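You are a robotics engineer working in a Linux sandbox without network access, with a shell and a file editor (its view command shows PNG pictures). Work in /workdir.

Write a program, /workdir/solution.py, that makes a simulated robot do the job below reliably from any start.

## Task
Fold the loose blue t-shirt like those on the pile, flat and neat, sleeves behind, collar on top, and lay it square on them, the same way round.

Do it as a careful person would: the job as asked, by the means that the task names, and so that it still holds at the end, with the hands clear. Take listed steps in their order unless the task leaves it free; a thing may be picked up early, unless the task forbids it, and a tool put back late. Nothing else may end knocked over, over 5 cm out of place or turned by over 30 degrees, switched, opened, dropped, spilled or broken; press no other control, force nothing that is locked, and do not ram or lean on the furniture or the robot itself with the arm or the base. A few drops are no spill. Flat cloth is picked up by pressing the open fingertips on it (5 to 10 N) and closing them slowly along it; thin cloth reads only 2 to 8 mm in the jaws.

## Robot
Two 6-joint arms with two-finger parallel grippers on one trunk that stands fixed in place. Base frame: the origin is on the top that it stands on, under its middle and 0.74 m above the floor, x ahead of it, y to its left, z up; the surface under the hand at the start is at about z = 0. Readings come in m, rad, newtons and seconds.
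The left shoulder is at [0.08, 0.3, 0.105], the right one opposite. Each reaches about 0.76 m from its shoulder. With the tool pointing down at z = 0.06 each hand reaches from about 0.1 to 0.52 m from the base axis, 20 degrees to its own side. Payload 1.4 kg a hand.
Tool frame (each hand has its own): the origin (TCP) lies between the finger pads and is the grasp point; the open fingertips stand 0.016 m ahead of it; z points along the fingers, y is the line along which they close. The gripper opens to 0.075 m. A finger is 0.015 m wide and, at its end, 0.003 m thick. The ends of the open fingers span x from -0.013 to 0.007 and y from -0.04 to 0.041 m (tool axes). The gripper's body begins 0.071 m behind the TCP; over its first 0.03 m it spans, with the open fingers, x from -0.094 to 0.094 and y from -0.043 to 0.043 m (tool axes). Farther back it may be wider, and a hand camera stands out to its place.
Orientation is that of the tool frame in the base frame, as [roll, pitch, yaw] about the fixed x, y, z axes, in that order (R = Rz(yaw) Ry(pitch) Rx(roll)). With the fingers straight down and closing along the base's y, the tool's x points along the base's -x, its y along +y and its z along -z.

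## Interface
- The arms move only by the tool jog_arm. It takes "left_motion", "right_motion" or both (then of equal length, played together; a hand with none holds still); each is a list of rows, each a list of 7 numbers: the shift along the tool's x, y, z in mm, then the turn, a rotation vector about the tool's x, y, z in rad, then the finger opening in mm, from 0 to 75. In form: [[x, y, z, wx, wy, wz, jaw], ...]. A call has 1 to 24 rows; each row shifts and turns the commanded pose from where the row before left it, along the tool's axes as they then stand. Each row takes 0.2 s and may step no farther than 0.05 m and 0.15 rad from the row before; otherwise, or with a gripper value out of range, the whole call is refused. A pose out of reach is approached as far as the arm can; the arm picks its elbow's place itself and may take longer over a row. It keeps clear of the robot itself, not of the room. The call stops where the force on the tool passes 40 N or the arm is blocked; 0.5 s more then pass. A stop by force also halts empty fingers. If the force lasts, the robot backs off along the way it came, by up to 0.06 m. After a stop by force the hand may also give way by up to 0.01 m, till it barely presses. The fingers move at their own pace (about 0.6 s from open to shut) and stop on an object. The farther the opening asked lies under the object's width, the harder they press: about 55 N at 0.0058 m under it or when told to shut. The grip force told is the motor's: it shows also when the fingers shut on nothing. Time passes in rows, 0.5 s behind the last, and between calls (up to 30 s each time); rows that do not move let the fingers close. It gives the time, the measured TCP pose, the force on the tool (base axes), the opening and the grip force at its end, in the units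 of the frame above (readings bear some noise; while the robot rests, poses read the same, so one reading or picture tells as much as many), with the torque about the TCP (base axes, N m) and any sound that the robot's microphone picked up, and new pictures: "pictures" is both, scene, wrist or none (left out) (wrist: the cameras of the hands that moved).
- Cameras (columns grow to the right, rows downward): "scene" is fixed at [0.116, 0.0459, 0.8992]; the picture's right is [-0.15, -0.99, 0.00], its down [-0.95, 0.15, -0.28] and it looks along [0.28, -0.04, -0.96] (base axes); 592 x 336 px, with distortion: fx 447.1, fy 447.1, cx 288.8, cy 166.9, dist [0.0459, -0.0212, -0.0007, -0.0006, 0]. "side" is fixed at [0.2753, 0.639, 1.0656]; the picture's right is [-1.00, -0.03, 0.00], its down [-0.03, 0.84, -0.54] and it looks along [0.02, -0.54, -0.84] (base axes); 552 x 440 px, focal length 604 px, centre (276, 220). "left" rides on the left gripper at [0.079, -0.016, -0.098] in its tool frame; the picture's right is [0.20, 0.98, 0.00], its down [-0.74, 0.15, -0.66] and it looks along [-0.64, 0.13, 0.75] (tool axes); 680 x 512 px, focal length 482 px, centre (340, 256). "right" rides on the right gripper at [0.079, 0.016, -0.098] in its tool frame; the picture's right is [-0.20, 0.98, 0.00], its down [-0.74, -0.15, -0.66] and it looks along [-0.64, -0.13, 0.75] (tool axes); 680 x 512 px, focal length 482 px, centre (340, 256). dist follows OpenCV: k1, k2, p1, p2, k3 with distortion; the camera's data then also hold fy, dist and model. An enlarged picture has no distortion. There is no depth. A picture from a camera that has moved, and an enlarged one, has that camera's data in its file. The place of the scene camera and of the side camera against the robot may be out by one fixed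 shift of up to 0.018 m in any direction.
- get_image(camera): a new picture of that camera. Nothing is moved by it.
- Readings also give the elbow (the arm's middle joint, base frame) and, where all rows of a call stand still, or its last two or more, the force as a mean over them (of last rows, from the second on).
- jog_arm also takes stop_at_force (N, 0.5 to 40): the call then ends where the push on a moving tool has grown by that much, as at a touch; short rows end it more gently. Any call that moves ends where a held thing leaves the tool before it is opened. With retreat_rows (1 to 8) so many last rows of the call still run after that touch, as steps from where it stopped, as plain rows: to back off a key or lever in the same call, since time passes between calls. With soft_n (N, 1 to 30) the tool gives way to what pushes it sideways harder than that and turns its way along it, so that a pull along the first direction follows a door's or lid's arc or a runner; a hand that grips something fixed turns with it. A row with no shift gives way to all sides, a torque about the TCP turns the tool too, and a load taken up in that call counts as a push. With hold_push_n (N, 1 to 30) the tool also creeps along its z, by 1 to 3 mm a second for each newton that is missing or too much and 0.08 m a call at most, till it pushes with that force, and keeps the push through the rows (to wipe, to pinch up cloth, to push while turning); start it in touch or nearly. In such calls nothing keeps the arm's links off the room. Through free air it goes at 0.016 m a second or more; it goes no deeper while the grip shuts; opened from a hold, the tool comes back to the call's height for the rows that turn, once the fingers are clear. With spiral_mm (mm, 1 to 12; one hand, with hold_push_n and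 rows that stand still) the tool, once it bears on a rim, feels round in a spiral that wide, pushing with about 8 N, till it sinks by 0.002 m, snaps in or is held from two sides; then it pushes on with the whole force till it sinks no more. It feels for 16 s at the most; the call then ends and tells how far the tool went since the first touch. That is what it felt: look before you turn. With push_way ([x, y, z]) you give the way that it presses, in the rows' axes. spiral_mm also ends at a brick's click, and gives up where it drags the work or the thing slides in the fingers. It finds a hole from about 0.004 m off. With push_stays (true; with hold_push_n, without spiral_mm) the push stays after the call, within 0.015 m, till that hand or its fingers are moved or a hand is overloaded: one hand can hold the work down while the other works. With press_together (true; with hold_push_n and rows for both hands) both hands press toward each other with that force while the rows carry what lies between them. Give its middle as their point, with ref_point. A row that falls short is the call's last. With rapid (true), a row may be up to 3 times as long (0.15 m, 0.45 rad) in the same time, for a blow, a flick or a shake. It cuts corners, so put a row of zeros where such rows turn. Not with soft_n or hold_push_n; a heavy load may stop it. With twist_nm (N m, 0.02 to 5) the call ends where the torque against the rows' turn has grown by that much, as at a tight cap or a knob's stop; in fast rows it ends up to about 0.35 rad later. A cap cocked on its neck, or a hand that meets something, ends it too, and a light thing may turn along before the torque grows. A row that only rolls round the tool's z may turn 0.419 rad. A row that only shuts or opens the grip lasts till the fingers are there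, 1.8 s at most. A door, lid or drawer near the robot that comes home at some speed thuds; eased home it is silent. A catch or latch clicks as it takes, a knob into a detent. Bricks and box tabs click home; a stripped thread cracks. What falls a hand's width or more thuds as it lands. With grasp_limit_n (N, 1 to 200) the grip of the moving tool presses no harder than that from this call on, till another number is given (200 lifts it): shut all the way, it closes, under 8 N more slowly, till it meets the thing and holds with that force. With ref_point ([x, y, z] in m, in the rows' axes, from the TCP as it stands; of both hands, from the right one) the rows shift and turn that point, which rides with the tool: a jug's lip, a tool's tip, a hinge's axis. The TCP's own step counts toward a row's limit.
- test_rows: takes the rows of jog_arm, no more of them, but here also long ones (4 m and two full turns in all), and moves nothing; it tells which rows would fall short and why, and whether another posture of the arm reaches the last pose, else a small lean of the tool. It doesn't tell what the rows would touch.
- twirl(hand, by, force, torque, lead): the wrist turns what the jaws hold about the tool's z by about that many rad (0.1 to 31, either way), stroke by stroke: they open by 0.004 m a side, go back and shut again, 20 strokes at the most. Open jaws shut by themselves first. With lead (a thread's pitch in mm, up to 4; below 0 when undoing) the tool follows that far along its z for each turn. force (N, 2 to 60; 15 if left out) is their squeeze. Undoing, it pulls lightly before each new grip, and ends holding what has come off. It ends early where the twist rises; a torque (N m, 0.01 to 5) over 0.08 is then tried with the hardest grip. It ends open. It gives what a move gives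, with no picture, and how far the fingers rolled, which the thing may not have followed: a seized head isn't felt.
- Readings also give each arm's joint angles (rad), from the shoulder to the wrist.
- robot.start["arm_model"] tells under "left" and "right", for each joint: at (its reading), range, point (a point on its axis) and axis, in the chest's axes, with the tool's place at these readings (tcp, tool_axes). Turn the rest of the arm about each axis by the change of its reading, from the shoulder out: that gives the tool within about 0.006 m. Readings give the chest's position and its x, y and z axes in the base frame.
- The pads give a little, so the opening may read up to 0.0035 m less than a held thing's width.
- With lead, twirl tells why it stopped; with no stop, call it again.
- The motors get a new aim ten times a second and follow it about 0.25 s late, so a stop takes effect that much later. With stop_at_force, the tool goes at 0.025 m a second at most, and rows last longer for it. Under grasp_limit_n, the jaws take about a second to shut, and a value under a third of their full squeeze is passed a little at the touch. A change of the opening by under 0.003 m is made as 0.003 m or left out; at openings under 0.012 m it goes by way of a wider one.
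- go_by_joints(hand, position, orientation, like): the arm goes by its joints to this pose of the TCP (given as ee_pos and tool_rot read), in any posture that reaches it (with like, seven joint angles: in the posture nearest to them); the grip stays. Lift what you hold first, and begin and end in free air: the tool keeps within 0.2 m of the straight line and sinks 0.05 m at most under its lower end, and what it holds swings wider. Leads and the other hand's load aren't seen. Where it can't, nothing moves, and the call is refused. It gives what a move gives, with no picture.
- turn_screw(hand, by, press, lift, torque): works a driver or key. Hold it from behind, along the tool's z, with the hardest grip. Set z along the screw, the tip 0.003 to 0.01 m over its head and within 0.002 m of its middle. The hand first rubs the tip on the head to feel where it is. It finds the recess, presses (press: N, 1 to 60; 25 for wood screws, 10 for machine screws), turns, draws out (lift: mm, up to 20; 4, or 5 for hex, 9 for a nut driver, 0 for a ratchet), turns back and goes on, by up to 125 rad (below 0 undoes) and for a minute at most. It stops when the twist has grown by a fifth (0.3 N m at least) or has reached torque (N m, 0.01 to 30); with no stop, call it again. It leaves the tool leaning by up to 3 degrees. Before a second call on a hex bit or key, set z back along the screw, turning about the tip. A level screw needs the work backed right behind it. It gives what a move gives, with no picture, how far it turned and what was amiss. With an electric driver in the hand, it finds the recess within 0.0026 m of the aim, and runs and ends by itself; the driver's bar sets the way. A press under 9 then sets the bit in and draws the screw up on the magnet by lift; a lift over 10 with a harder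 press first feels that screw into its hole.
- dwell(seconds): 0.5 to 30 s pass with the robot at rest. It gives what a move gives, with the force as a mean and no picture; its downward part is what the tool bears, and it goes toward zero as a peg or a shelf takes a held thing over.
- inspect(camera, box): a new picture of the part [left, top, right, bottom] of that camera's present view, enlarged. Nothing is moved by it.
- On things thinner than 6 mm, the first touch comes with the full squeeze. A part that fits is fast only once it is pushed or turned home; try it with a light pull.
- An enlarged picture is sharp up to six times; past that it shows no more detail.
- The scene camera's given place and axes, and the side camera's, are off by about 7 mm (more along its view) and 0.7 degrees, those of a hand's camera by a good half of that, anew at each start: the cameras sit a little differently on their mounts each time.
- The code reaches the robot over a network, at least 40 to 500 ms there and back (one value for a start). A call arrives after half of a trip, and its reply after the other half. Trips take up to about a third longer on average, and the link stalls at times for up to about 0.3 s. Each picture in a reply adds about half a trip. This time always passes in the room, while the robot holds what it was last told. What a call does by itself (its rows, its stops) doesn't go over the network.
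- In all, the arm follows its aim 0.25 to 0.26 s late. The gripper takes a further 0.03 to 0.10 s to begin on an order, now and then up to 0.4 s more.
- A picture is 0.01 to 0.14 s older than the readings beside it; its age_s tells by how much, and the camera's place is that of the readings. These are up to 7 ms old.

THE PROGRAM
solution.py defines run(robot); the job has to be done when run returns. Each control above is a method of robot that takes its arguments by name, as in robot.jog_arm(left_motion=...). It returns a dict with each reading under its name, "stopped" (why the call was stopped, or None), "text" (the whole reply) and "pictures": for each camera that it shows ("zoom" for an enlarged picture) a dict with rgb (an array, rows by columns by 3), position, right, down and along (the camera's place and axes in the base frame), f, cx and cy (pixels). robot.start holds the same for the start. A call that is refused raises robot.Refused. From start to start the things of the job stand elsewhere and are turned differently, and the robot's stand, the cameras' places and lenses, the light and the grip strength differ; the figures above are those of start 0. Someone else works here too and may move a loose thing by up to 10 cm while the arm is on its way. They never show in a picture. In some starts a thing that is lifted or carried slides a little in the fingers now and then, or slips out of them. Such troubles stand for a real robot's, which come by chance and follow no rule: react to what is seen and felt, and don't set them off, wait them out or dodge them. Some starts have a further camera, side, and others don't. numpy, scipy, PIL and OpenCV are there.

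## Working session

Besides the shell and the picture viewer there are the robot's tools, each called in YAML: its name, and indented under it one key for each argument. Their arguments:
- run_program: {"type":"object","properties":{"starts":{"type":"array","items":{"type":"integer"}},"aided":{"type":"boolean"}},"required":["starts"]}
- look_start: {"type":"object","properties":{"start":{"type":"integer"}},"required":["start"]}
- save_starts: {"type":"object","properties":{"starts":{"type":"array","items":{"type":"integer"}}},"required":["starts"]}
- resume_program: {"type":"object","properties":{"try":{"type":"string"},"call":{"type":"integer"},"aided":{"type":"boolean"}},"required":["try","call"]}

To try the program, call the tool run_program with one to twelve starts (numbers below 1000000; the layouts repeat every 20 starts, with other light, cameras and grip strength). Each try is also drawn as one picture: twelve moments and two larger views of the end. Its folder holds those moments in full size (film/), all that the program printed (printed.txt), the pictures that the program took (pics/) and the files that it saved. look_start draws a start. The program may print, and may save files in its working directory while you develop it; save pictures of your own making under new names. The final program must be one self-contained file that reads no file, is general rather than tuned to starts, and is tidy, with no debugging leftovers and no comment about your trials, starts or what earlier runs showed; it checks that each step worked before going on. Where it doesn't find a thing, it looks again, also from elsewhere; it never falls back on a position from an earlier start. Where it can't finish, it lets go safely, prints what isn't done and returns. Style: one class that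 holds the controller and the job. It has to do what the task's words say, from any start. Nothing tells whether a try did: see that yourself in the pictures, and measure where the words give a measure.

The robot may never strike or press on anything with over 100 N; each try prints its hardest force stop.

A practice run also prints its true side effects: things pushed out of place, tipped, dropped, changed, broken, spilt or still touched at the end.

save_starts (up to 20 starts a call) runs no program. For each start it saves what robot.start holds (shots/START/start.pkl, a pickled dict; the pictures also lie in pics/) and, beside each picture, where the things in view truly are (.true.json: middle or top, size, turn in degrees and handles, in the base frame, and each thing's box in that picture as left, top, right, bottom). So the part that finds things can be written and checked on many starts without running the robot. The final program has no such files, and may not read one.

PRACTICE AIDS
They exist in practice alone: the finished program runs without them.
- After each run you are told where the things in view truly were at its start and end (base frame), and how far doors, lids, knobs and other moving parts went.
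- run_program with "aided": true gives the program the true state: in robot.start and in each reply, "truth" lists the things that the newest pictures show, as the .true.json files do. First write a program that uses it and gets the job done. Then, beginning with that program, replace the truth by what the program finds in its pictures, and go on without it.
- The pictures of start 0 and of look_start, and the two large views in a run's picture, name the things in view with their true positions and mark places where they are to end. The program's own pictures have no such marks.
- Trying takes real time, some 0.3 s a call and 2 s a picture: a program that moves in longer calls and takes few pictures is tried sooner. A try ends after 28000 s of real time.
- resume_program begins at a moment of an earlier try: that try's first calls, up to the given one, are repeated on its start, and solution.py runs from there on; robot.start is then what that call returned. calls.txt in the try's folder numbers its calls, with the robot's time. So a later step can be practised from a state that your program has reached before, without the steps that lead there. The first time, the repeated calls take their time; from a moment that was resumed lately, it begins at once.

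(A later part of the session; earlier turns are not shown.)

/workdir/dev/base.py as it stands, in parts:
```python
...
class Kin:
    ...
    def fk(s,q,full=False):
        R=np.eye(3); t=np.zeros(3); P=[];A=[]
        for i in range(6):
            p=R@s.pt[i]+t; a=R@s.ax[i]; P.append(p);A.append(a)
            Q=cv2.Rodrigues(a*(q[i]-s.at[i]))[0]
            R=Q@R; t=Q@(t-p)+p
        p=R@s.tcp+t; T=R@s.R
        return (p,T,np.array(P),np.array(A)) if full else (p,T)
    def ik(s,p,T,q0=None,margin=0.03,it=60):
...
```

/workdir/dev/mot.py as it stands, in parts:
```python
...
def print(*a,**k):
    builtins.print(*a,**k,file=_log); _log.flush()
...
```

```bash
cd /workdir; ls; ls dev runs tmp; cat dev/base.py dev/mot.py
```

```text
dev
pics
runs
shots
solution.py
start0
tmp
dev:
base.py
caps.npz
caps.py
cloth.py
e1.py
e2.py
e3.py
e4.py
e5.py
e6.py
e7.py
mont.py
mot.py
plan.py

runs:
002_start1
003_start14
004_start0
005_start0
006_start10
006_start14
006_start3
007_start10
007_start30
007_start50
008_start0
008_start14
008_start18
008_start7
008_start9
009_start0
009_start13
009_start17
009_start5

tmp:
D.pkl
an.py
fitcaps.py
id.py
m.png
m2.png
m_scene0.png
m_scene1.png
m_side0.png
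m_side1.png
prep.py
sf.py
tpl.py
tv.png
tv.py
ws.py
import time, json
import numpy as np, cv2
from scipy.spatial.transform import Rotation as Rot

def rpy(r): return Rot.from_euler('xyz', r).as_matrix()
def Rz(a): return Rot.from_euler('z', a).as_matrix()
DOWN = np.diag([-1.0, 1.0, -1.0])
def tool(yaw, lean=0.0, lean_dir=0.0):
    """tool pointing down, yawed; leaned so the fingers point toward lean_dir"""
    ax = np.array([np.sin(lean_dir), -np.cos(lean_dir), 0.0])
    return Rot.from_rotvec(ax*lean).as_matrix() @ Rz(yaw) @ DOWN

class Kin:
    def __init__(s, m, chest):
        keep=[0,1,3,4,5,6]
        s.at=np.array(m['at'])[keep]; s.rng=np.array(m['range'])[keep]
        s.pt=np.array(m['point'])[keep]+chest; s.ax=np.array(m['axis'])[keep]
        s.ax/=np.linalg.norm(s.ax,axis=1)[:,None]
        s.tcp=np.array(m['tcp'])+chest; s.R=np.array(m['tool_axes']).T
    def fk(s,q,full=False):
        R=np.eye(3); t=np.zeros(3); P=[];A=[]
        for i in range(6):
            p=R@s.pt[i]+t; a=R@s.ax[i]; P.append(p);A.append(a)
            Q=cv2.Rodrigues(a*(q[i]-s.at[i]))[0]
            R=Q@R; t=Q@(t-p)+p
        p=R@s.tcp+t; T=R@s.R
        return (p,T,np.array(P),np.array(A)) if full else (p,T)
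    def ik(s,p,T,q0=None,margin=0.03,it=60):
        q=np.array(s.at if q0 is None else q0,float)
        for k in range(it):
            c,C,P,A=s.fk(q,True)
            e=np.r_[p-c,0.2*cv2.Rodrigues(T@C.T)[0].ravel()]
            if np.linalg.norm(e)<2e-4: break
            J=np.r_[np.cross(A,c-P).T,0.2*A.T]
            d=J.T@np.linalg.solve(J@J.T+1e-4*np.eye(6),e)
            d*=min(1,0.4/max(1e-9,np.abs(d).max()))
            q=np.clip(q+d,s.rng[:,0]+margin,s.rng[:,1]-margin)
        return q,np.linalg.norm(e)

def project(cam,P):
    P=np.asarray(P,float); d=P-cam['position']
    z=d@cam['along']; x=d@cam['right']/z; y=d@cam['down']/z
    if 'dist' in cam:
        k1,k2,p1,p2,k3=cam['dist']; r2=np.minimum(x*x+y*y,1.5); g=1+k1*r2+k2*r2*r2+k3*r2**3
        x,y=x*g+2*p1*x*y+p2*(r2+2*x*x), y*g+p1*(r2+2*y*y)+2*p2*x*y
    uv=np.stack([cam['cx']+cam['f']*x,cam['cy']+cam.get('fy',cam['f'])*y],-1)
    uv[z<0.01]=-1e4
    return uv
def topview(cam,x0,x1,y0,y1,z=0.0,res=0.001,img=None):
    xs=np.arange(x1,x0,-res); ys=np.arange(y1,y0,-res)
    X,Y=np.meshgrid(xs,ys,indexing='ij')
    uv=project(cam,np.stack([X,Y,np.full_like(X,z)],-1)).astype(np.float32)-0.5
    return cv2.remap(cam['rgb'] if img is None else img,uv[...,0],uv[...,1],cv2.INTER_LINEAR)
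def loadcam(f):
    c={k:(np.array(v) if isinstance(v,list) else v) for k,v in json.load(open(f[:-4]+'.json')).items()}
    c['rgb']=cv2.imread(f)[...,::-1].copy(); return c
from scipy.spatial.transform import Slerp
TIP=0.016
class Bot:
    def __init__(s,robot):
        s.r=robot; s.last=robot.start; s.t0=time.time(); s.n=0
        s.cmd={}; s.jaw={}
        for h in ('left','right'):
            s.sync(h); s.jaw[h]=min(75,s.last[h+'_gripper_width']*1000)
    def pose(s,h): return np.array(s.last[h+'_ee_pos']),rpy(s.last[h+'_tool_rot'])
    def sync(s,h): s.cmd[h]=s.pose(h)
    def show(s,tag,hands=('left','right')):
        r=s.last; o='%s rt%.0f t%.1f %s'%(tag,time.time()-s.t0,r['time'],r['stopped'] or '')
        for h in hands:
            p,R=s.pose(h); c,C=s.cmd[h]
            o+='\n    %s p%s err%s rot%s F%s w%.1f g%.0f'%(h[0],np.round(p*1000,1),np.round((p-c)*1000,1),np.round(np.degrees(Rot.from_matrix(R@C.T).as_rotvec()),1),r[h+'_contact_force'],r[h+'_gripper_width']*1000,r[h+'_finger_force'])
        ex=[l for l in r['text'].split('\n') if not l.startswith(('left_','right_','chest','time:','left joints','right joints','stopped','pictures'))]
        print(o,*(['\n    >>',ex] if ex else []))
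    def play(s,paths,tag='',**kw):
        n=max(len(v) for v in paths.values())
        for i in range(0,n,24):
            args={}
            for h,path in paths.items():
                path=path+[path[-1]]*(n-len(path)); rows=[]; p0,R0=s.cmd[h]
                for p,R,j in path[i:i+24]:
                    rows.append([float(x) for x in np.r_[R0.T@(p-p0)*1000,Rot.from_matrix(R0.T@R).as_rotvec(),j]])
                    p0,R0=p,R
                s.cmd[h]=(p0,R0); s.jaw[h]=rows[-1][6]; args[h+'_motion']=rows
            s.last=s.r.jog_arm(**args,**kw)
            short=s.last['stopped'] or 'out of reach' in s.last['text']
            if short: break
        s.show(tag,paths.keys())
        if short or 'hold_push_n' in kw:
            for h in paths: s.sync(h)
        s.short=short
        return s.last
    def line(s,goals,step=0.04,turn=0.13,n=None):
        """goals: hand -> list of (p,R,jaw) waypoints, equal length"""
        out={h:[] for h in goals}; cur={h:(*s.cmd[h],s.jaw[h]) for h in goals}
        for k in range(len(next(iter(goals.values())))):
            m=n or 1
            for h in goals:
                p,R,j=goals[h][k]; p0,R0,_=cur[h]
                m=max(m,int(np.ceil(np.linalg.norm(p-p0)/step)),int(np.ceil(Rot.from_matrix(R0.T@R).magnitude()/turn)))
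            for h in goals:
                p,R,j=goals[h][k]; p0,R0,j0=cur[h]; w=Rot.from_matrix(R0.T@R).as_rotvec()
                if j is None: j=j0
                out[h]+=[(p0+(p-p0)*t,R0@Rot.from_rotvec(w*t).as_matrix(),j0+(j-j0)*t) for t in np.arange(1,m+1)/m]
                cur[h]=(np.array(p),R,j)
        return out
    def go(s,goals,tag='',step=0.04,turn=0.13,n=None,**kw):
        return s.play(s.line(goals,step,turn,n),tag,**kw)
    def settle(s,goals,tag='settle',it=2,tol=0.002,**kw):
        for i in range(it):
            g={}; e=0
            for h,(p,R) in goals.items():
                m,M=s.pose(h); c,C=s.cmd[h]; e=max(e,np.linalg.norm(p-m))
                g[h]=[(c+p-m,R@M.T@C,None)]
            if e<tol: break
            s.go(g,tag,**kw)
    def things(s):
        t=s.last['truth']; return t['things'] if isinstance(t,dict) else t
    def snap(s,name,cams=('scene',)):
        for c in cams:
            r=s.r.get_image(camera=c); p=r['pictures'][c]
            cv2.imwrite('%02d_%s_%s.png'%(s.n,name,c),p['rgb'][...,::-1])
        s.n+=1
        return r
    def zoom(s,name,cam,P,half=0.2):
        c=s.r.start['pictures'][cam] if cam in s.r.start.get('pictures',{}) else s.r.get_image(camera=cam)['pictures'][cam]
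        uv=project(c,np.array([P]))[0]; w=c['f']*half/np.linalg.norm(np.array(P)-c['position'])
        H,W=c['rgb'].shape[:2]
        box=[int(max(0,uv[0]-w)),int(max(0,uv[1]-w*.75)),int(min(W,uv[0]+w)),int(min(H,uv[1]+w*.75))]
        r=s.r.inspect(camera=cam,box=box); p=r['pictures']['zoom']
        cv2.imwrite('%02d_%s_z%s.png'%(s.n,name,cam),p['rgb'][...,::-1]); s.n+=1
        return r
def shirt_frame(t):
    oc=np.array(t['own_corners']); o=(oc[0]+oc[1])/2; a=np.array(t['neck'])-o
    yaw=np.arctan2(a[1],a[0]); o[2]=0
    return (lambda u,v,z=0: o+Rz(yaw)@np.array([u,v,z])),yaw
import builtins
_log=open('log.txt','w')
def print(*a,**k):
    builtins.print(*a,**k,file=_log); _log.flush()
def rows_of(p0,R0,path):
    rows=[]
    for p,R in path:
        rows.append([float(x) for x in np.r_[R0.T@(p-p0)*1000,Rot.from_matrix(R0.T@R).as_rotvec(),40]]); p0,R0=p,R
    return rows
```

```bash
cd /workdir; cat dev/cloth.py dev/e7.py dev/caps.py dev/plan.py
```

```text
def Rx(a): return Rot.from_euler('x',a).as_matrix()
def Ry(a): return Rot.from_euler('y',a).as_matrix()
def frame(o,yaw): return lambda u,v,z=0.0: np.array([o[0],o[1],0])+Rz(yaw)@np.array([u,v,z])
def where(b):
    t=b.things()[0]; oc=np.array(t['own_corners']); n=np.array(t['neck']); return oc,n
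PARK={'left':(np.array([0.2,0.5,0.13]),tool(0.9,0.1,0.9)),'right':(np.array([0.3,-0.3,0.12]),tool(0,0.1,0))}
def park(b,**kw): b.go({h:[(*PARK[h],50)] for h in PARK},'park',**kw)
def slide(b,o,yaw,o1,y1,g,push=3):
    S=frame(o,yaw); o=S(0,0); o1=np.array([o1[0],o1[1],0])
    T={}
    for h in g:
        T[h]=tool(yaw,0.35 if S(*g[h])[0]>0.38 else 0,yaw)
    b.go({h:[(S(*g[h],0.08),T[h],40),(S(*g[h],0.035),T[h],40)] for h in g},'near')
    b.go({h:[(*b.cmd[h],40)] for h in g},'press',n=6,hold_push_n=push)
    G={}; goal={}
    n=max(4,int(max(np.linalg.norm(frame(o1,y1)(*g[h])-S(*g[h])) for h in g)/0.013))
    for h in g:
        p,R=b.cmd[h]; G[h]=[]
        for k in np.linspace(0,1,n+1)[1:]:
            a=(y1-yaw)*k; G[h].append((o+(o1-o)*k+Rz(a)@(p-o),Rz(a)@R,40))
        goal[h]=G[h][-1][0]
    b.play(G,'slide',hold_push_n=push)
    b.go({h:[(np.r_[goal[h][:2],b.cmd[h][0][2]],b.cmd[h][1],40)] for h in g},'slide2',n=2,hold_push_n=push)
    b.go({h:[(b.cmd[h][0]+[0,0,0.08],b.cmd[h][1],40)] for h in g},'up',step=0.025)
def pinch(b,P,jaw,push=5,shift=None,pics=None):
    b.go({h:[(p+[0,0,0.08],T,jaw[h]),(p+[0,0,0.036],T,jaw[h])] for h,(p,T) in P.items()},'near')
    b.settle({h:(p+[0,0,0.036],T) for h,(p,T) in P.items()},it=1)
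    b.go({h:[(*b.cmd[h],None)] for h in P},'press',n=6,hold_push_n=push,pictures='wrist')
    at={h:b.pose(h)[0] for h in P}
    b.go({h:[(b.cmd[h][0]+(shift[h] if shift else 0),b.cmd[h][1],0)] for h in P},'close',n=10,hold_push_n=push)
    for h in P: b.jaw[h]=0
    b.go({h:[(*b.cmd[h],0)] for h in P},'shut',n=2,pictures='wrist')
    return at
def side_fold(b,s,o,yaw,V):
    S0=frame(o,yaw); S=lambda u,v,z=0.0:S0(u,s*v,z); F=V.get('F',0.0945)
    hs,hh=('left','right') if s>0 else ('right','left')
    sy=V.get('sy',0.5); jaw=V.get('jaw',44); depth=V.get('depth',0.022)
    def T(h,t):
        if h==hh: return Rz(yaw)@Rx(s*V.get('hl',0.7)*min(1,1.5*t))@DOWN
        return Rz(yaw)@Rz(s*sy*(1-2*t))@Ry(-0.12-0.43*min(1,2*t))@DOWN
    nrm={hh:np.array([0,1.0]),hs:np.array([-np.sin(sy),np.cos(sy)])}
    edge={hh:np.array([V.get('hu',0.04),0.1665]),hs:np.array([0.2505,0.206])+V.get('sk',0.6)*np.array([0.0855,0.054])}
    mid={h:edge[h]+nrm[h]*(jaw/2000-depth) for h in nrm}
    inner={h:edge[h]-nrm[h]*depth for h in nrm}
    shift={h:S(*inner[h])-S(*mid[h]) for h in nrm} if V.get('still') else None
    pinch(b,{h:(S(*mid[h]),T(h,0)) for h in nrm},{h:jaw for h in nrm},V.get('push',5),shift)
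    p0={h:b.pose(h)[0] for h in nrm}
    vhat=S(0,1)-S(0,0)
    def arc(h,t):
        d=inner[h][1]-F; a=t*np.pi
        return (p0[h]-vhat*d*(1-np.cos(a))+[0,0,0.012*min(1,4*t)+V.get('hk',0.8)*d*np.sin(a)],T(h,t),0)
    b.go({h:[arc(h,t) for t in np.linspace(0,0.5,9)[1:]] for h in nrm},'half',pictures='wrist')
    b.zoom('half','scene',S(0.2,0.05),0.3)
    b.go({h:[arc(h,t) for t in np.linspace(0.5,1,9)[1:]] for h in nrm},'over')
    b.settle({h:arc(h,1)[:2] for h in nrm},it=1,pictures='wrist')
    b.go({h:[(*b.cmd[h],25)] for h in nrm},'open',n=3,pictures='wrist')
    b.go({h:[(b.cmd[h][0]-0.02*vhat+[0,0,0.02],b.cmd[h][1],25),(b.cmd[h][0]-0.02*vhat+[0,0,0.08],b.cmd[h][1],25)] for h in nrm},'up',step=0.02)
    b.go({hs:[(*PARK[hs],50)]},'park')
    park(b)
    b.zoom('fold','scene',S(0.22,0),0.33)
    print(b.things()[0])
import pickle
def run(robot):
    b=Bot(robot); st=robot.start
    K={h:Kin(st['arm_model'][h],np.array(st['chest position'])) for h in ('left','right')}
    rng=np.random.default_rng(int(st['pictures']['scene']['position'][0]*1e4))
    Q={}
    for h,sg in (('left',1),('right',-1)):
        p=np.array([0.36,sg*0.27,0.11]); T=tool(0,0.1,0)
        b.last=robot.go_by_joints(hand=h,position=list(p),orientation=list(Rot.from_matrix(T).as_euler('xyz'))); b.cmd[h]=(p,T); b.show('gbj')
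    out=[]
    def log(tag): out.append((tag,{h:(b.cmd[h],b.pose(h),b.last[h+'_joint angles'],b.last[h+'_contact_force']) for h in K},b.short))
    for i in range(45):
        G={}
        for h,sg in (('left',1),('right',-1)):
            while True:
                if i%3==0:
                    p=np.array([rng.uniform(0.2,0.46),sg*rng.uniform(0.14,0.26),rng.uniform(0.095,0.2)])
                    rad=np.arctan2(p[1]-sg*0.3,p[0]-0.06)
                    T=tool(rad+rng.uniform(-0.8,0.8),rng.uniform(0.1,0.55),rad+rng.uniform(-0.8,0.8))
                else:
                    p,T=b.cmd[h]; p=p+rng.normal(0,0.012,3); T=T@Rot.from_rotvec(rng.normal(0,0.04,3)).as_matrix()
                q,e=K[h].ik(p,T,margin=0.12)
                if e<5e-4 and p[2]>0.085 and abs(p[1])<0.28: break
            G[h]=[(p,T,40)]
        b.go(G,'m%d'%i); log('m')
        if i%9==0:
            b.go({h:[(*b.cmd[h],40)] for h in K},'null',n=3); log('null')
    pickle.dump((st['arm_model'],st['chest position'],out),open('id.pkl','wb'))
    p=np.array([0.2,-0.33,0.04]); pl=np.array([0.5,0.42,0.04])
    b.go({'right':[(np.array([0.3,-0.3,0.1]),tool(0),40)],'left':[(pl+[0,0,0.06],tool(0.2,0.2,0.2),40)]},'over')
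    for z in (0.04,0.02,0.01,0.0,-0.01,-0.02,0.0,0.02,0.04):
        b.go({'right':[(np.array([0.3,-0.3,z]),tool(0),40)],'left':[(np.r_[pl[:2],z],tool(0.2,0.2,0.2),40)]},'z%.2f'%z,n=2)
import sys; sys.path.insert(0,'/workdir/dev')
from base import *
def frames(K,q):
    """link frames (origin, R) : x along link / outward, y joint axis"""
    p,T,P,A=K.fk(q,True)
    def fr(o,x,y):
        x=x/np.linalg.norm(x); y=y-x*(y@x); y/=np.linalg.norm(y); return np.c_[x,y,np.cross(x,y),o]
    ay=A[1]
    out=np.cross(ay,[0,0,1.0])
    f0=fr(np.r_[P[0][:2],0],out,ay)
    f1=fr(P[1],P[2]-P[1],ay); f2=fr(P[2],P[3]-P[2],ay)
    a6=A[4]*K.sg
    f3=fr(P[3],a6,ay)
    f5=np.c_[T,p]
    return np.array([f0,f1,f2,f3,f5])
# link, a(3), b(3), r
C0=np.array([
 [0, 0,0,0.0, 0.02,0,0.10, 0.045],
 [1, 0,0,0, 0.264,0,0, 0.04],
 [2, 0,0,0, 0.06,0,0.05, 0.045],
 [2, 0.06,0,0.045, 0.25,0,0, 0.035],
 [3, 0,0,0, 0.04,0,-0.02, 0.035],
 [3, 0.04,0,-0.07, 0.08,0,-0.07, 0.035],
 [4, -0.045,0,-0.17, -0.045,0,-0.09, 0.035],
 [4, -0.06,0,-0.08, -0.02,0,-0.08, 0.045],
 [4, -0.02,0,-0.13, 0.079,0,-0.098, 0.02],
 [4, -0.03,0,-0.05, 0,0,0.0, 0.025]])
POLE0=np.array([[0,0,0.0, 0,0,0.04, 0.05],[0,0,0.05,-0.05,0,0.6,0.025]])
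def segs(F,C):
    L=F[...,C[:,0].astype(int),:,:]
    a=np.einsum('...kij,kj->...ki',L[...,:3],C[:,1:4])+L[...,3]
    b=np.einsum('...kij,kj->...ki',L[...,:3],C[:,4:7])+L[...,3]
    return a,b
def segdist(a,b,c,d):
    u=b-a;v=d-c;w=a-c
    A=(u*u).sum(-1)+1e-12;B=(u*v).sum(-1);C=(v*v).sum(-1)+1e-12;D=(u*w).sum(-1);E=(v*w).sum(-1)
    s=np.clip((B*E-C*D)/(A*C-B*B+1e-14),0,1); t=np.clip((B*s+E)/C,0,1); s=np.clip((B*t-D)/A,0,1)
    return np.linalg.norm(w+u*s[...,None]-v*t[...,None],axis=-1)
def pair(FL,FR,C):
    a,b=segs(FL,C); c,d=segs(FR,C)
    return segdist(a[...,:,None,:],b[...,:,None,:],c[...,None,:,:],d[...,None,:,:])-C[:,7][:,None]-C[:,7][None]
def body(F,C,Pl):
    a,b=segs(F,C)
    d1=segdist(a[...,1:,None,:],b[...,1:,None,:],Pl[:,:3],Pl[:,3:6])-C[1:,7][:,None]-Pl[:,6]
    d2=segdist(a[...,4:,None,:],b[...,4:,None,:],a[...,None,:2,:],b[...,None,:2,:])-C[4:,7][:,None]-C[:2,7]
    return np.minimum(d1.min((-1,-2)),d2.min((-1,-2)))
def kins(m):
    K={h:Kin(m[h],np.array([0,0,0.105])) for h in ('left','right')}
    K['left'].sg=1; K['right'].sg=-1
    return K
from caps import *
import pickle
d=pickle.load(open('/workdir/shots/0/start.pkl','rb')); K=kins(d['arm_model'])
def Rx(a): return Rot.from_euler('x',a).as_matrix()
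def Ry(a): return Rot.from_euler('y',a).as_matrix()
BOX=np.array([[x,y,-0.071] for x in(-0.094,0.094) for y in(-0.043,0.043)])
def seed(h,p,T):
    q=K[h].at.copy(); rad=np.arctan2(p[1]-K[h].pt[0][1],p[0]-0.06); q[0]=rad*K[h].ax[0][2]
    yaw=np.arctan2(-T[1,0],-T[0,0]); q[5]=np.clip(((yaw-rad+np.pi)%(2*np.pi)-np.pi)*K[h].ax[5][2],-2,2); return q
def ev(traj):
    """traj: hand -> list of (p,T). returns dict of margins"""
    F={}; out={}
    for h,path in traj.items():
        q=None; F[h]=[]; E=0; M=9; tab=9
        for p,T in path:
            q,e=K[h].ik(p,T,seed(h,p,T) if q is None else q,margin=0.0,it=40); E=max(E,e)
            rng=K[h].rng.copy(); rng[2,0]=0.45
            M=min(M,(q-rng[:,0]).min(),(rng[:,1]-q).min())
            F[h].append(frames(K[h],q)); tab=min(tab,(BOX@T.T+p)[:,2].min())
        F[h]=np.array(F[h]); a,b=segs(F[h],C0); r=C0[:,7]
        out[h[0]+'_ik']=E*1000; out[h[0]+'_jm']=M; out[h[0]+'_body']=body(F[h],C0,POLE0).min()*1000; out[h[0]+'_tab']=tab*1000
        out[h[0]+'_xmax']=(np.maximum(a[...,0],b[...,0])+r).max()*1000; out[h[0]+'_ymin']=(np.minimum(a[...,1],b[...,1])-r).min()*1000
    if len(traj)==2:
        dd=pair(F['left'],F['right'],C0).min((1,2)); out['pair']=dd.min()*1000; out['at']=dd.argmin()
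    return out
def fmt(o): return ' '.join('%s=%.*f'%(k,2 if 'jm' in k else 0,v) for k,v in o.items())
```

View /workdir/start0/pics/000_scene.png

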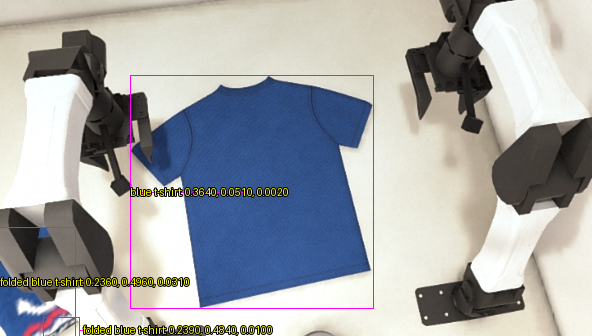

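View /workdir/start0/pics/000_side.png

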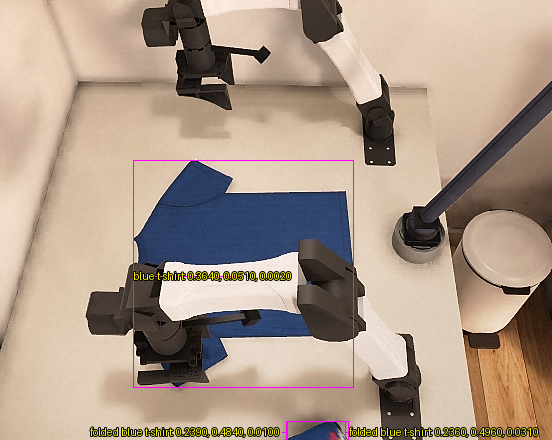

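```bash
cd /workdir; ls runs/008_start14 runs/008_start0 runs/008_start14/film; cat dev/e6.py; cat runs/008_start14/calls.txt | cut -c1-150; tail -3 runs/008_start14/log.txt | cut -c1-900; cat dev/mont.py
```

```text
runs/008_start0:
00_half_zscene.png
01_fold_zscene.png
calls.txt
film
film.png
log.txt
pics
printed.txt
solution.py

runs/008_start14:
00_half_zscene.png
01_fold_zscene.png
calls.txt
film
film.png
log.txt
pics
printed.txt
solution.py

runs/008_start14/film:
00_0s.png
01_6s.png
02_6s.png
03_9s.png
04_14s.png
05_22s.png
06_22s.png
07_28s.png
08_34s.png
09_40s.png
10_40s.png
11_40s.png
def run(robot):
    b=Bot(robot); t=b.things()[0]
    V={0.372:dict(),0.364:dict(still=1),0.309:dict(sy=0,sk=0.8,hu=0.025),0.378:dict(hk=1.0,depth=0.015,jaw=36),0.356:dict(hk=0.6,hu=0.07,sk=0.4)}[t['centre'][0]]
    print(V)
    S,yaw=shirt_frame(t)
    o1,y1=(0.14,-0.055),0.1
    slide(b,S(0,0),yaw,o1,y1,{'left':(0.33,0.14),'right':(0.08,-0.1)})
    r=robot.get_image(camera='scene'); b.last['truth']=r['truth']
    S,yaw=shirt_frame(b.things()[0]); print(S(0,0),yaw)
    side_fold(b,1,S(0,0),yaw,V)
1 2.5 s jog_arm
2 4.3 s jog_arm
3 5.8 s jog_arm
4 6.9 s jog_arm
5 8.3 s jog_arm
6 8.5 s get_image
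7 11.1 s jog_arm
8 12.0 s jog_arm
9 13.8 s jog_arm
10 21.5 s jog_arm
11 22.6 s jog_arm
12 25.1 s jog_arm
13 25.4 s inspect
14 28.0 s jog_arm
15 28.8 s jog_arm
16 31.7 s jog_arm
17 33.8 s jog_arm
18 37.7 s jog_arm
19 39.9 s jog_arm
20 40.1 s inspect
    l p[196.9 497.2 120.9] err[-3.1 -2.8 -9.1] rot[0.8 1.5 1.3] F[-1.8, -4.2, -3.0] w48.5 g0
    r p[ 294.2 -290.1  104.2] err[ -5.8   9.9 -15.8] rot[ 0.9  0.3 -0.9] F[-4.5, 0.2, -3.8] w49.5 g0
{'name': 'blue t-shirt', 'centre': [0.373, -0.053, 0.004], 'corners': [[0.501, -0.27, 0.002], [0.553, 0.082, 0.005], [0.139, 0.067, 0.016], [0.15, -0.209, 0.002]], 'top_z': 0.025, 'own_corners': [[0.15, -0.209, 0.002], [0.139, 0.052, 0.007], [0.491, -0.052, 0.015], [0.501, -0.27, 0.002]], 'lies_open': 0.82, 'neck': [0.571, -0.017, 0.002]}
import sys,cv2,numpy as np,os
def mont(files,out,cols=3,w=640):
    ims=[]
    for f in files:
        i=cv2.imread(f); i=cv2.resize(i,(w,int(i.shape[0]*w/i.shape[1])),interpolation=cv2.INTER_AREA)
        cv2.putText(i,os.path.basename(f)[:-4],(5,18),0,0.55,(0,0,255),2); ims.append(i)
    rows=[]
    for k in range(0,len(ims),cols):
        r=ims[k:k+cols]; H=max(i.shape[0] for i in r); M=np.zeros((H,w*cols,3),np.uint8)
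        for j,i in enumerate(r): M[:i.shape[0],j*w:(j+1)*w]=i
        rows.append(M)
    cv2.imwrite(out,np.vstack(rows))
if __name__=='__main__':
    mont(sys.argv[4:],sys.argv[1],int(sys.argv[2]),int(sys.argv[3]))
```

```bash
cd /workdir; python3 dev/mont.py tmp/m.png 4 480 runs/008_start{0,14,7,9}/00_half_zscene.png runs/008_start{0,14,7,9}/01_fold_zscene.png
```

```text
(no output)
```

View /workdir/tmp/m.png

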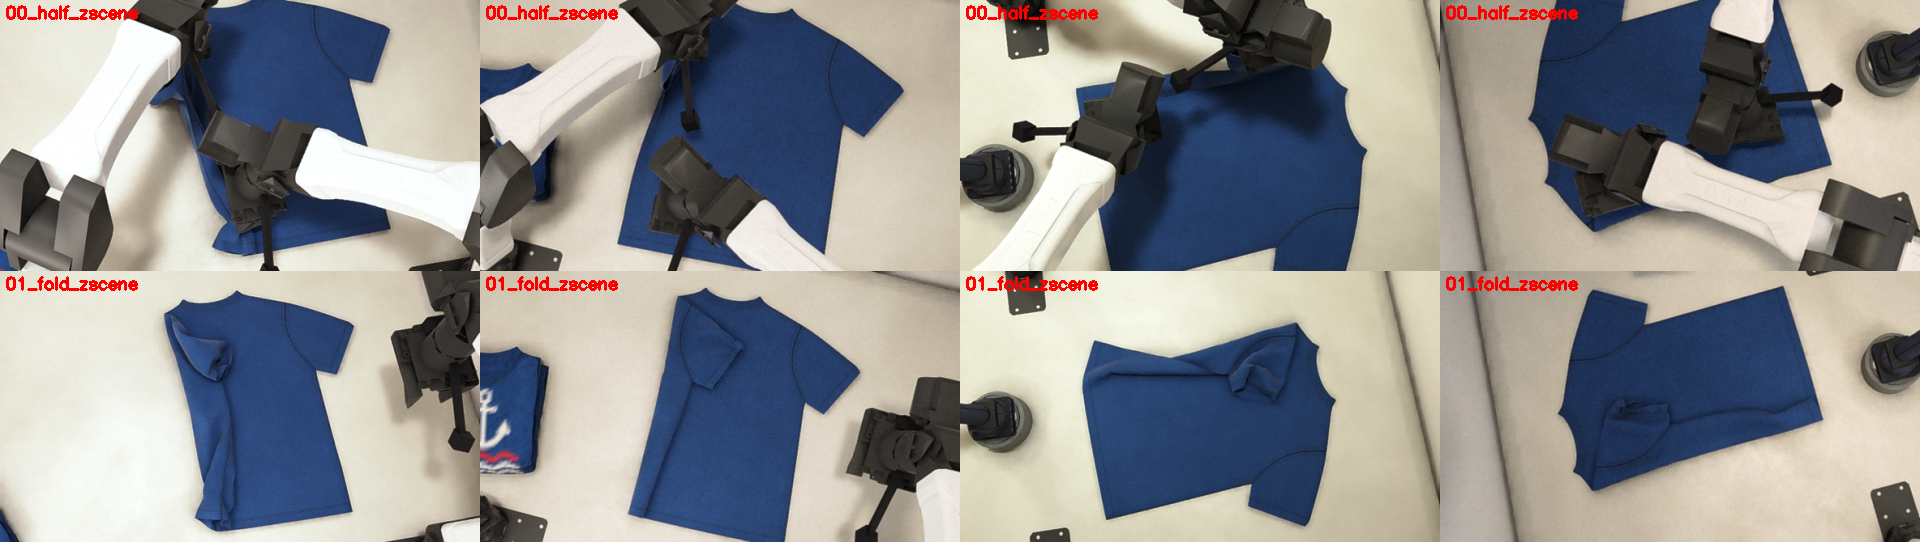

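```bash
cd /workdir; cat tmp/id.py; cat > tmp/kid.py <<'E'
import sys; sys.path.insert(0,'/workdir/dev')
from base import *
import pickle,glob
for f in sorted(glob.glob('/workdir/runs/009*/id.pkl')):
    m,ch,out=pickle.load(open(f,'rb'))
    for h in ('left','right'):
        K=Kin(m[h],np.array(ch)); A=[];B=[]
        for tag,d,short in out:
            if short: continue
            (c,C),(p,T),q,F=d[h]; q=np.array(q)[[0,1,3,4,5,6]]
            qm,_=K.ik(p,T,q,margin=0); qc,e=K.ik(c,C,q,margin=0)
            pp,TT,P,Ax=K.fk(qm,True); J=np.r_[np.cross(Ax,pp-P).T,Ax.T]
            Ji=np.linalg.inv(J.T)[:3]
            A.append(Ji*(qc-qm)); B.append(F)
        A=np.concatenate(A);B=np.concatenate(B)
        k,res,_,_=np.linalg.lstsq(A,B,rcond=None)
        print(f[-20:],h,np.round(k,1),np.round(np.std(A@k-B),2),np.round(np.std(B),2))
E
python3 tmp/kid.py
```

```text
import sys; sys.path.insert(0,'dev')
from base import *
import pickle,glob
np.set_printoptions(precision=1,suppress=True,linewidth=200)
for f in sorted(glob.glob('runs/009*/id.pkl')):
    m,ch,out=pickle.load(open(f,'rb'))
    for h in ('left','right'):
        K=Kin(m[h],np.array(ch)); L=[];Dq=[];prev=None;fe=[];drift=[]
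        for tag,o,short in out:
            (c,C),(p,R),q,F=o[h]; q=np.array(q)[[0,1,3,4,5,6]]
            fe.append(np.linalg.norm(K.fk(q)[0]-p))
            qc,_=K.ik(c,C,q,margin=0); qm,_=K.ik(p,R,q,margin=0)
            if prev is not None:
                if tag=='m': L.append(qc-qm); Dq.append(qm-prev)
                else: drift.append(np.abs(qm-prev))
            prev=qm
        L=np.array(L)*1000;Dq=np.array(Dq)*1000
        print(f[5:17],h,'fk err',max(fe)*1000,'drift',np.max(drift,0)*1000)
        print('   up  ',np.array([np.median(L[Dq[:,j]>8,j]) for j in range(6)]),'sd',np.array([np.std(L[Dq[:,j]>8,j]) for j in range(6)]))
        print('   down',np.array([np.median(L[Dq[:,j]<-8,j]) for j in range(6)]),'sd',np.array([np.std(L[Dq[:,j]<-8,j]) for j in range(6)]))
ns/009_start0/id.pkl left [ -9.  -33.1 -19.5  -4.2  -3.3  -1.8] 1.48 2.79
ns/009_start0/id.pkl right [-20.9 -20.3 -29.7   4.4  -4.9  -1.5] 1.33 2.65
s/009_start13/id.pkl left [-10.3 -12.8 -21.6   8.9  -4.8  -0. ] 2.13 3.18
s/009_start13/id.pkl right [-16.1 -32.7  -8.6  -4.7   5.7  -0.1] 1.87 2.85
s/009_start17/id.pkl left [-29.3 -29.9 -27.4  -0.3   4.7  -1.4] 1.16 3.48
s/009_start17/id.pkl right [-23.9 -34.1 -32.7  -1.2  -4.8  -2.2] 0.88 2.95
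ns/009_start5/id.pkl left [-27.7 -30.3 -33.7  -1.1   0.5  -1.1] 0.76 2.79
ns/009_start5/id.pkl right [-21.3 -31.1 -31.5  -3.   -4.3  -0.1] 0.84 2.81
```

```bash
cd /workdir; grep -A2 -E '^z' runs/009_start5/log.txt | grep -v '^--' | cut -c1-150; python3 - <<'E'
import pickle
d=pickle.load(open('/workdir/shots/0/start.pkl','rb'))
print(d.keys()); 
for k,v in d['arm_model']['left'].items(): print(k,v)
print(d['text'][:1500])
E
```

```text
z0.04 rt48 t73.2 
    r p[ 294.1 -296.6   47.2] err[-5.9  3.4  7.2] rot[ 0.4  1.1 -0.3] F[0.7, 0.7, 1.4] w39.8 g0
    l p[493.7 417.3  35.8] err[-6.3 -2.7 -4.2] rot[-1.3  2.4 -0.9] F[5.4, 1.6, 1.0] w39.8 g0
z0.02 rt48 t74.3 
    r p[ 299.1 -296.8   26.6] err[-0.9  3.2  6.6] rot[ 0.4 -0.1 -0.3] F[0.8, 1.3, 2.4] w39.8 g0
    l p[496.9 418.3  19.3] err[-3.1 -1.7 -0.7] rot[-1.   1.5 -0.8] F[7.0, 1.3, 4.0] w39.8 g0
z0.01 rt49 t75.5 
    r p[ 302.2 -296.7   17.4] err[2.2 3.3 7.4] rot[ 0.4 -0.7 -0.3] F[0.3, 1.0, 2.3] w39.8 g0
    l p[497.1 417.9  18.6] err[-2.9 -2.1  8.6] rot[-0.8  1.  -0.5] F[6.4, 2.0, 6.6] w39.8 g0
z0.00 rt49 t76.8 
    r p[ 302.8 -296.9   15.2] err[ 2.8  3.1 15.2] rot[ 0.4 -0.9 -0.3] F[0.2, 0.5, 9.7] w39.8 g0
    l p[496.9 418.1  17.8] err[-3.1 -1.9 17.8] rot[-0.7  0.5 -0.5] F[5.7, 1.4, 10.1] w39.8 g0
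z-0.01 rt50 t77.8 
    r p[ 302.6 -296.6   14.8] err[ 2.6  3.4 24.8] rot[ 0.4 -0.9 -0.3] F[1.9, 1.8, 18.8] w39.8 g0
    l p[497.  418.4  17.2] err[-3.  -1.6 27.2] rot[-0.5 -0.  -0.5] F[3.9, 0.7, 13.1] w39.4 g0
z-0.02 rt51 t78.9 
    r p[ 301.3 -296.8   13.3] err[ 1.3  3.2 33.3] rot[ 0.4 -0.6 -0.3] F[0.7, 2.1, 27.1] w39.8 g0
    l p[496.7 418.8  16.3] err[-3.3 -1.2 36.3] rot[-0.3 -0.4 -0.4] F[3.1, 0.1, 15.4] w39.4 g0
z0.00 rt51 t80.0 
    r p[ 302.8 -296.7   15.3] err[ 2.8  3.3 15.3] rot[ 0.4 -0.9 -0.3] F[0.9, 1.0, 13.7] w39.8 g0
    l p[496.5 418.4  17.7] err[-3.5 -1.6 17.7] rot[-0.2 -0.4 -0.4] F[-5.3, -1.8, 6.0] w39.8 g0
z0.02 rt52 t81.1 
    r p[ 301.4 -297.    16.3] err[ 1.4  3.  -3.7] rot[ 0.4 -0.6 -0.3] F[-0.1, 1.4, -1.1] w39.8 g0
    l p[501.4 419.8  24.4] err[ 1.4 -0.2  4.4] rot[-0.1 -1.1 -0.3] F[-8.6, -2.7, -1.9] w39.8 g0
z0.04 rt53 t82.2 
    r p[ 297.2 -297.    31.1] err[-2.8  3.  -8.9] rot[ 0.4  0.9 -0.3] F[0.0, 0.2, -2.4] w39.8 g0
    l p[501.7 419.8  41.5] err[ 1.7 -0.2  1.5] rot[-0.1 -1.  -0.3] F[-7.9, -2.0, -1.9] w39.8 g0
dict_keys(['stopped', 'text', 'time', 'left_ee_pos', 'left_tool_rot', 'left_contact_force', 'left_torque', 'left_gripper_width', 'left_finger_force', 'left_joint angles', 'left_elbow', 'right_ee_pos', 'right_tool_rot', 'right_contact_force', 'right_torque', 'right_gripper_width', 'right_finger_force', 'right_joint angles', 'right_elbow', 'chest position', 'chest axes', 'pictures', 'arm_model'])
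at [0.01082, 0.43843, 0.0, 1.37218, 1.34076, 1.55614, 0.01902]
range [[-2.58309, 3.01942], [-1.53589, 2.05949], [0.0, 0.0], [0.03491, 3.05433], [-1.53589, 1.53589], [0.03491, 3.10669], [-2.05949, 2.05949]]
point [[0.06, 0.3, -0.0409], [0.08, 0.2998, 0.0], [0.08, 0.2998, 0.0], [0.192, 0.2985, 0.2391], [0.4443, 0.2958, 0.2392], [0.483, 0.2954, 0.1648], [0.4432, 0.2953, 0.1299]]
axis [[0.0, 0.0, -1.0], [0.0108, 0.9999, 0.0], [0.0, 0.0, 0.0], [0.0108, 0.9999, 0.0], [0.0108, 0.9999, 0.0], [0.9999, -0.0108, -0.0097], [0.0098, 0.0145, 0.9998]]
slides [False, False, False, False, False, False, False]
tcp [0.3979, 0.2931, -0.0006]
tool_axes [[-0.9999, -0.0082, 0.01], [-0.0083, 0.9999, -0.0144], [-0.0098, -0.0145, -0.9998]]
time: 0.0
left_ee_pos: [0.398, 0.2932, 0.1044]
left_tool_rot: [-3.128, -0.011, -3.133]
left_contact_force: [1.3, 0.4, -0.7]
left_torque: [0.02, -0.03, -0.02]
left_gripper_width: 0.075
left_finger_force: 0.2
left_joint angles: [0.01, 0.438, 0.0, 1.372, 1.34, 1.557, 0.019]
left_elbow: [0.1921, 0.2989, 0.344]
right_ee_pos: [0.3982, -0.2932, 0.1292]
right_tool_rot: [3.128, 0.005, 3.136]
right_contact_force: [0.1, 0.0, 0.7]
right_torque: [0.03, -0.02, -0.01]
right_gripper_width: 0.075
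right_finger_force: 0.2
right_joint angles: [0.01, 0.429, 0.0, 1.285, 1.422, 1.557, 0.016]
right_elbow: [0.19, -0.2991, 0.345]
chest position: [-0.0, -0.0002, 0.105]
chest axes: [[1.0, 0.0, 0.0], [0.0, 1.0, 0.0], [0.0, 0.0, 1.0]]
```

```bash
cd /workdir; python3 - <<'E'
import json,numpy as np,glob
for n in range(20):
    t=json.load(open(glob.glob('shots/%d/pics/000_scene.true.json'%n)[0])); t=t['things'] if isinstance(t,dict) else t
    t2=[]
    for f in glob.glob('shots/%d/pics/000_*.true.json'%n):
        u=json.load(open(f)); u=u['things'] if isinstance(u,dict) else u
        t2+=u[1:]
    s=t[0]; oc=np.array(s['own_corners']); o=(oc[0]+oc[1])/2; a=np.array(s['neck'])-o
    top=max(t2,key=lambda x:x.get('centre',x.get('middle',[0,0,0]))[2]) if t2 else None
    print(n,s['centre'][:2],'hem',o[:2].round(3),'yaw %.0f'%np.degrees(np.arctan2(a[1],a[0])),len(glob.glob('shots/%d/pics/000_side.png'%n)),{k:v for k,v in top.items() if k not in('name','box')} if top else None)
E
```

```text
0 [0.364, 0.051] hem [0.133 0.04 ] yaw 3 1 {'centre': [0.236, 0.496, 0.031], 'size': [0.189, 0.229, 0.021], 'yaw': -62.0, 'tilt': 0, 'foot_top_z': [0.021, 0.042]}
1 [0.369, -0.043] hem [ 0.14  -0.078] yaw 9 1 {'centre': [0.235, 0.492, 0.031], 'size': [0.189, 0.229, 0.021], 'yaw': -84.0, 'tilt': 0, 'foot_top_z': [0.021, 0.042]}
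2 [0.317, 0.018] hem [0.096 0.087] yaw -17 1 {'centre': [0.255, 0.529, 0.031], 'size': [0.189, 0.229, 0.021], 'yaw': -62.0, 'tilt': 0, 'foot_top_z': [0.021, 0.042]}
3 [0.305, 0.012] hem [ 0.081 -0.048] yaw 15 1 {'centre': [0.277, 0.518, 0.031], 'size': [0.189, 0.229, 0.021], 'yaw': -85.0, 'tilt': 0, 'foot_top_z': [0.021, 0.042]}
4 [0.329, -0.058] hem [ 0.106 -0.123] yaw 16 1 {'centre': [0.317, 0.372, 0.031], 'size': [0.189, 0.229, 0.021], 'yaw': -115.0, 'tilt': 0, 'foot_top_z': [0.021, 0.042]}
5 [0.44, 0.081] hem [0.211 0.05 ] yaw 8 1 {'centre': [0.241, 0.469, 0.031], 'size': [0.189, 0.229, 0.021], 'yaw': -74.0, 'tilt': 0, 'foot_top_z': [0.021, 0.042]}
6 [0.337, -0.035] hem [0.11  0.006] yaw -10 1 {'centre': [0.297, 0.416, 0.031], 'size': [0.189, 0.229, 0.021], 'yaw': -104.0, 'tilt': 0, 'foot_top_z': [0.021, 0.042]}
7 [0.378, 0.01] hem [ 0.156 -0.055] yaw 16 1 {'centre': [0.24, 0.534, 0.031], 'size': [0.189, 0.229, 0.021], 'yaw': -61.0, 'tilt': 0, 'foot_top_z': [0.021, 0.042]}
8 [0.414, 0.0] hem [ 0.184 -0.033] yaw 8 1 {'centre': [0.241, 0.47, 0.031], 'size': [0.189, 0.229, 0.021], 'yaw': -96.0, 'tilt': 0, 'foot_top_z': [0.021, 0.042]}
9 [0.356, -0.066] hem [ 0.125 -0.05 ] yaw -4 1 {'centre': [0.313, 0.448, 0.031], 'size': [0.189, 0.229, 0.021], 'yaw': -87.0, 'tilt': 0, 'foot_top_z': [0.021, 0.042]}
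10 [0.496, 0.056] hem [0.267 0.021] yaw 9 1 {'centre': [0.27, 0.468, 0.031], 'size': [0.189, 0.229, 0.021], 'yaw': -122.0, 'tilt': 0, 'foot_top_z': [0.021, 0.042]}
11 [0.413, 0.043] hem [0.182 0.033] yaw 3 1 {'centre': [0.28, 0.39, 0.031], 'size': [0.189, 0.229, 0.021], 'yaw': -75.0, 'tilt': 0, 'foot_top_z': [0.021, 0.042]}
12 [0.361, 0.033] hem [0.13  0.058] yaw -6 1 {'centre': [0.327, 0.524, 0.031], 'size': [0.189, 0.229, 0.021], 'yaw': -60.0, 'tilt': 0, 'foot_top_z': [0.021, 0.042]}
13 [0.428, 0.038] hem [0.196 0.03 ] yaw 2 1 {'centre': [0.224, 0.483, 0.031], 'size': [0.189, 0.229, 0.021], 'yaw': -89.0, 'tilt': 0, 'foot_top_z': [0.021, 0.042]}
14 [0.372, -0.079] hem [ 0.14  -0.085] yaw 2 1 {'centre': [0.259, 0.358, 0.031], 'size': [0.189, 0.229, 0.021], 'yaw': -76.0, 'tilt': 0, 'foot_top_z': [0.021, 0.042]}
15 [0.386, 0.009] hem [0.159 0.054] yaw -11 1 {'centre': [0.243, 0.469, 0.031], 'size': [0.189, 0.229, 0.021], 'yaw': -71.0, 'tilt': 0, 'foot_top_z': [0.021, 0.042]}
16 [0.366, -0.02] hem [0.146 0.052] yaw -18 1 {'centre': [0.276, 0.437, 0.031], 'size': [0.189, 0.229, 0.021], 'yaw': -119.0, 'tilt': 0, 'foot_top_z': [0.021, 0.042]}
17 [0.463, 0.008] hem [0.232 0.031] yaw -6 1 {'centre': [0.28, 0.474, 0.031], 'size': [0.189, 0.229, 0.021], 'yaw': -92.0, 'tilt': 0, 'foot_top_z': [0.021, 0.042]}
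18 [0.309, 0.015] hem [0.078 0.011] yaw 1 1 {'centre': [0.237, 0.521, 0.031], 'size': [0.189, 0.229, 0.021], 'yaw': -77.0, 'tilt': 0, 'foot_top_z': [0.021, 0.042]}
19 [0.37, -0.066] hem [ 0.146 -0.124] yaw 14 1 {'centre': [0.256, 0.432, 0.031], 'size': [0.189, 0.229, 0.021], 'yaw': -91.0, 'tilt': 0, 'foot_top_z': [0.021, 0.042]}
```

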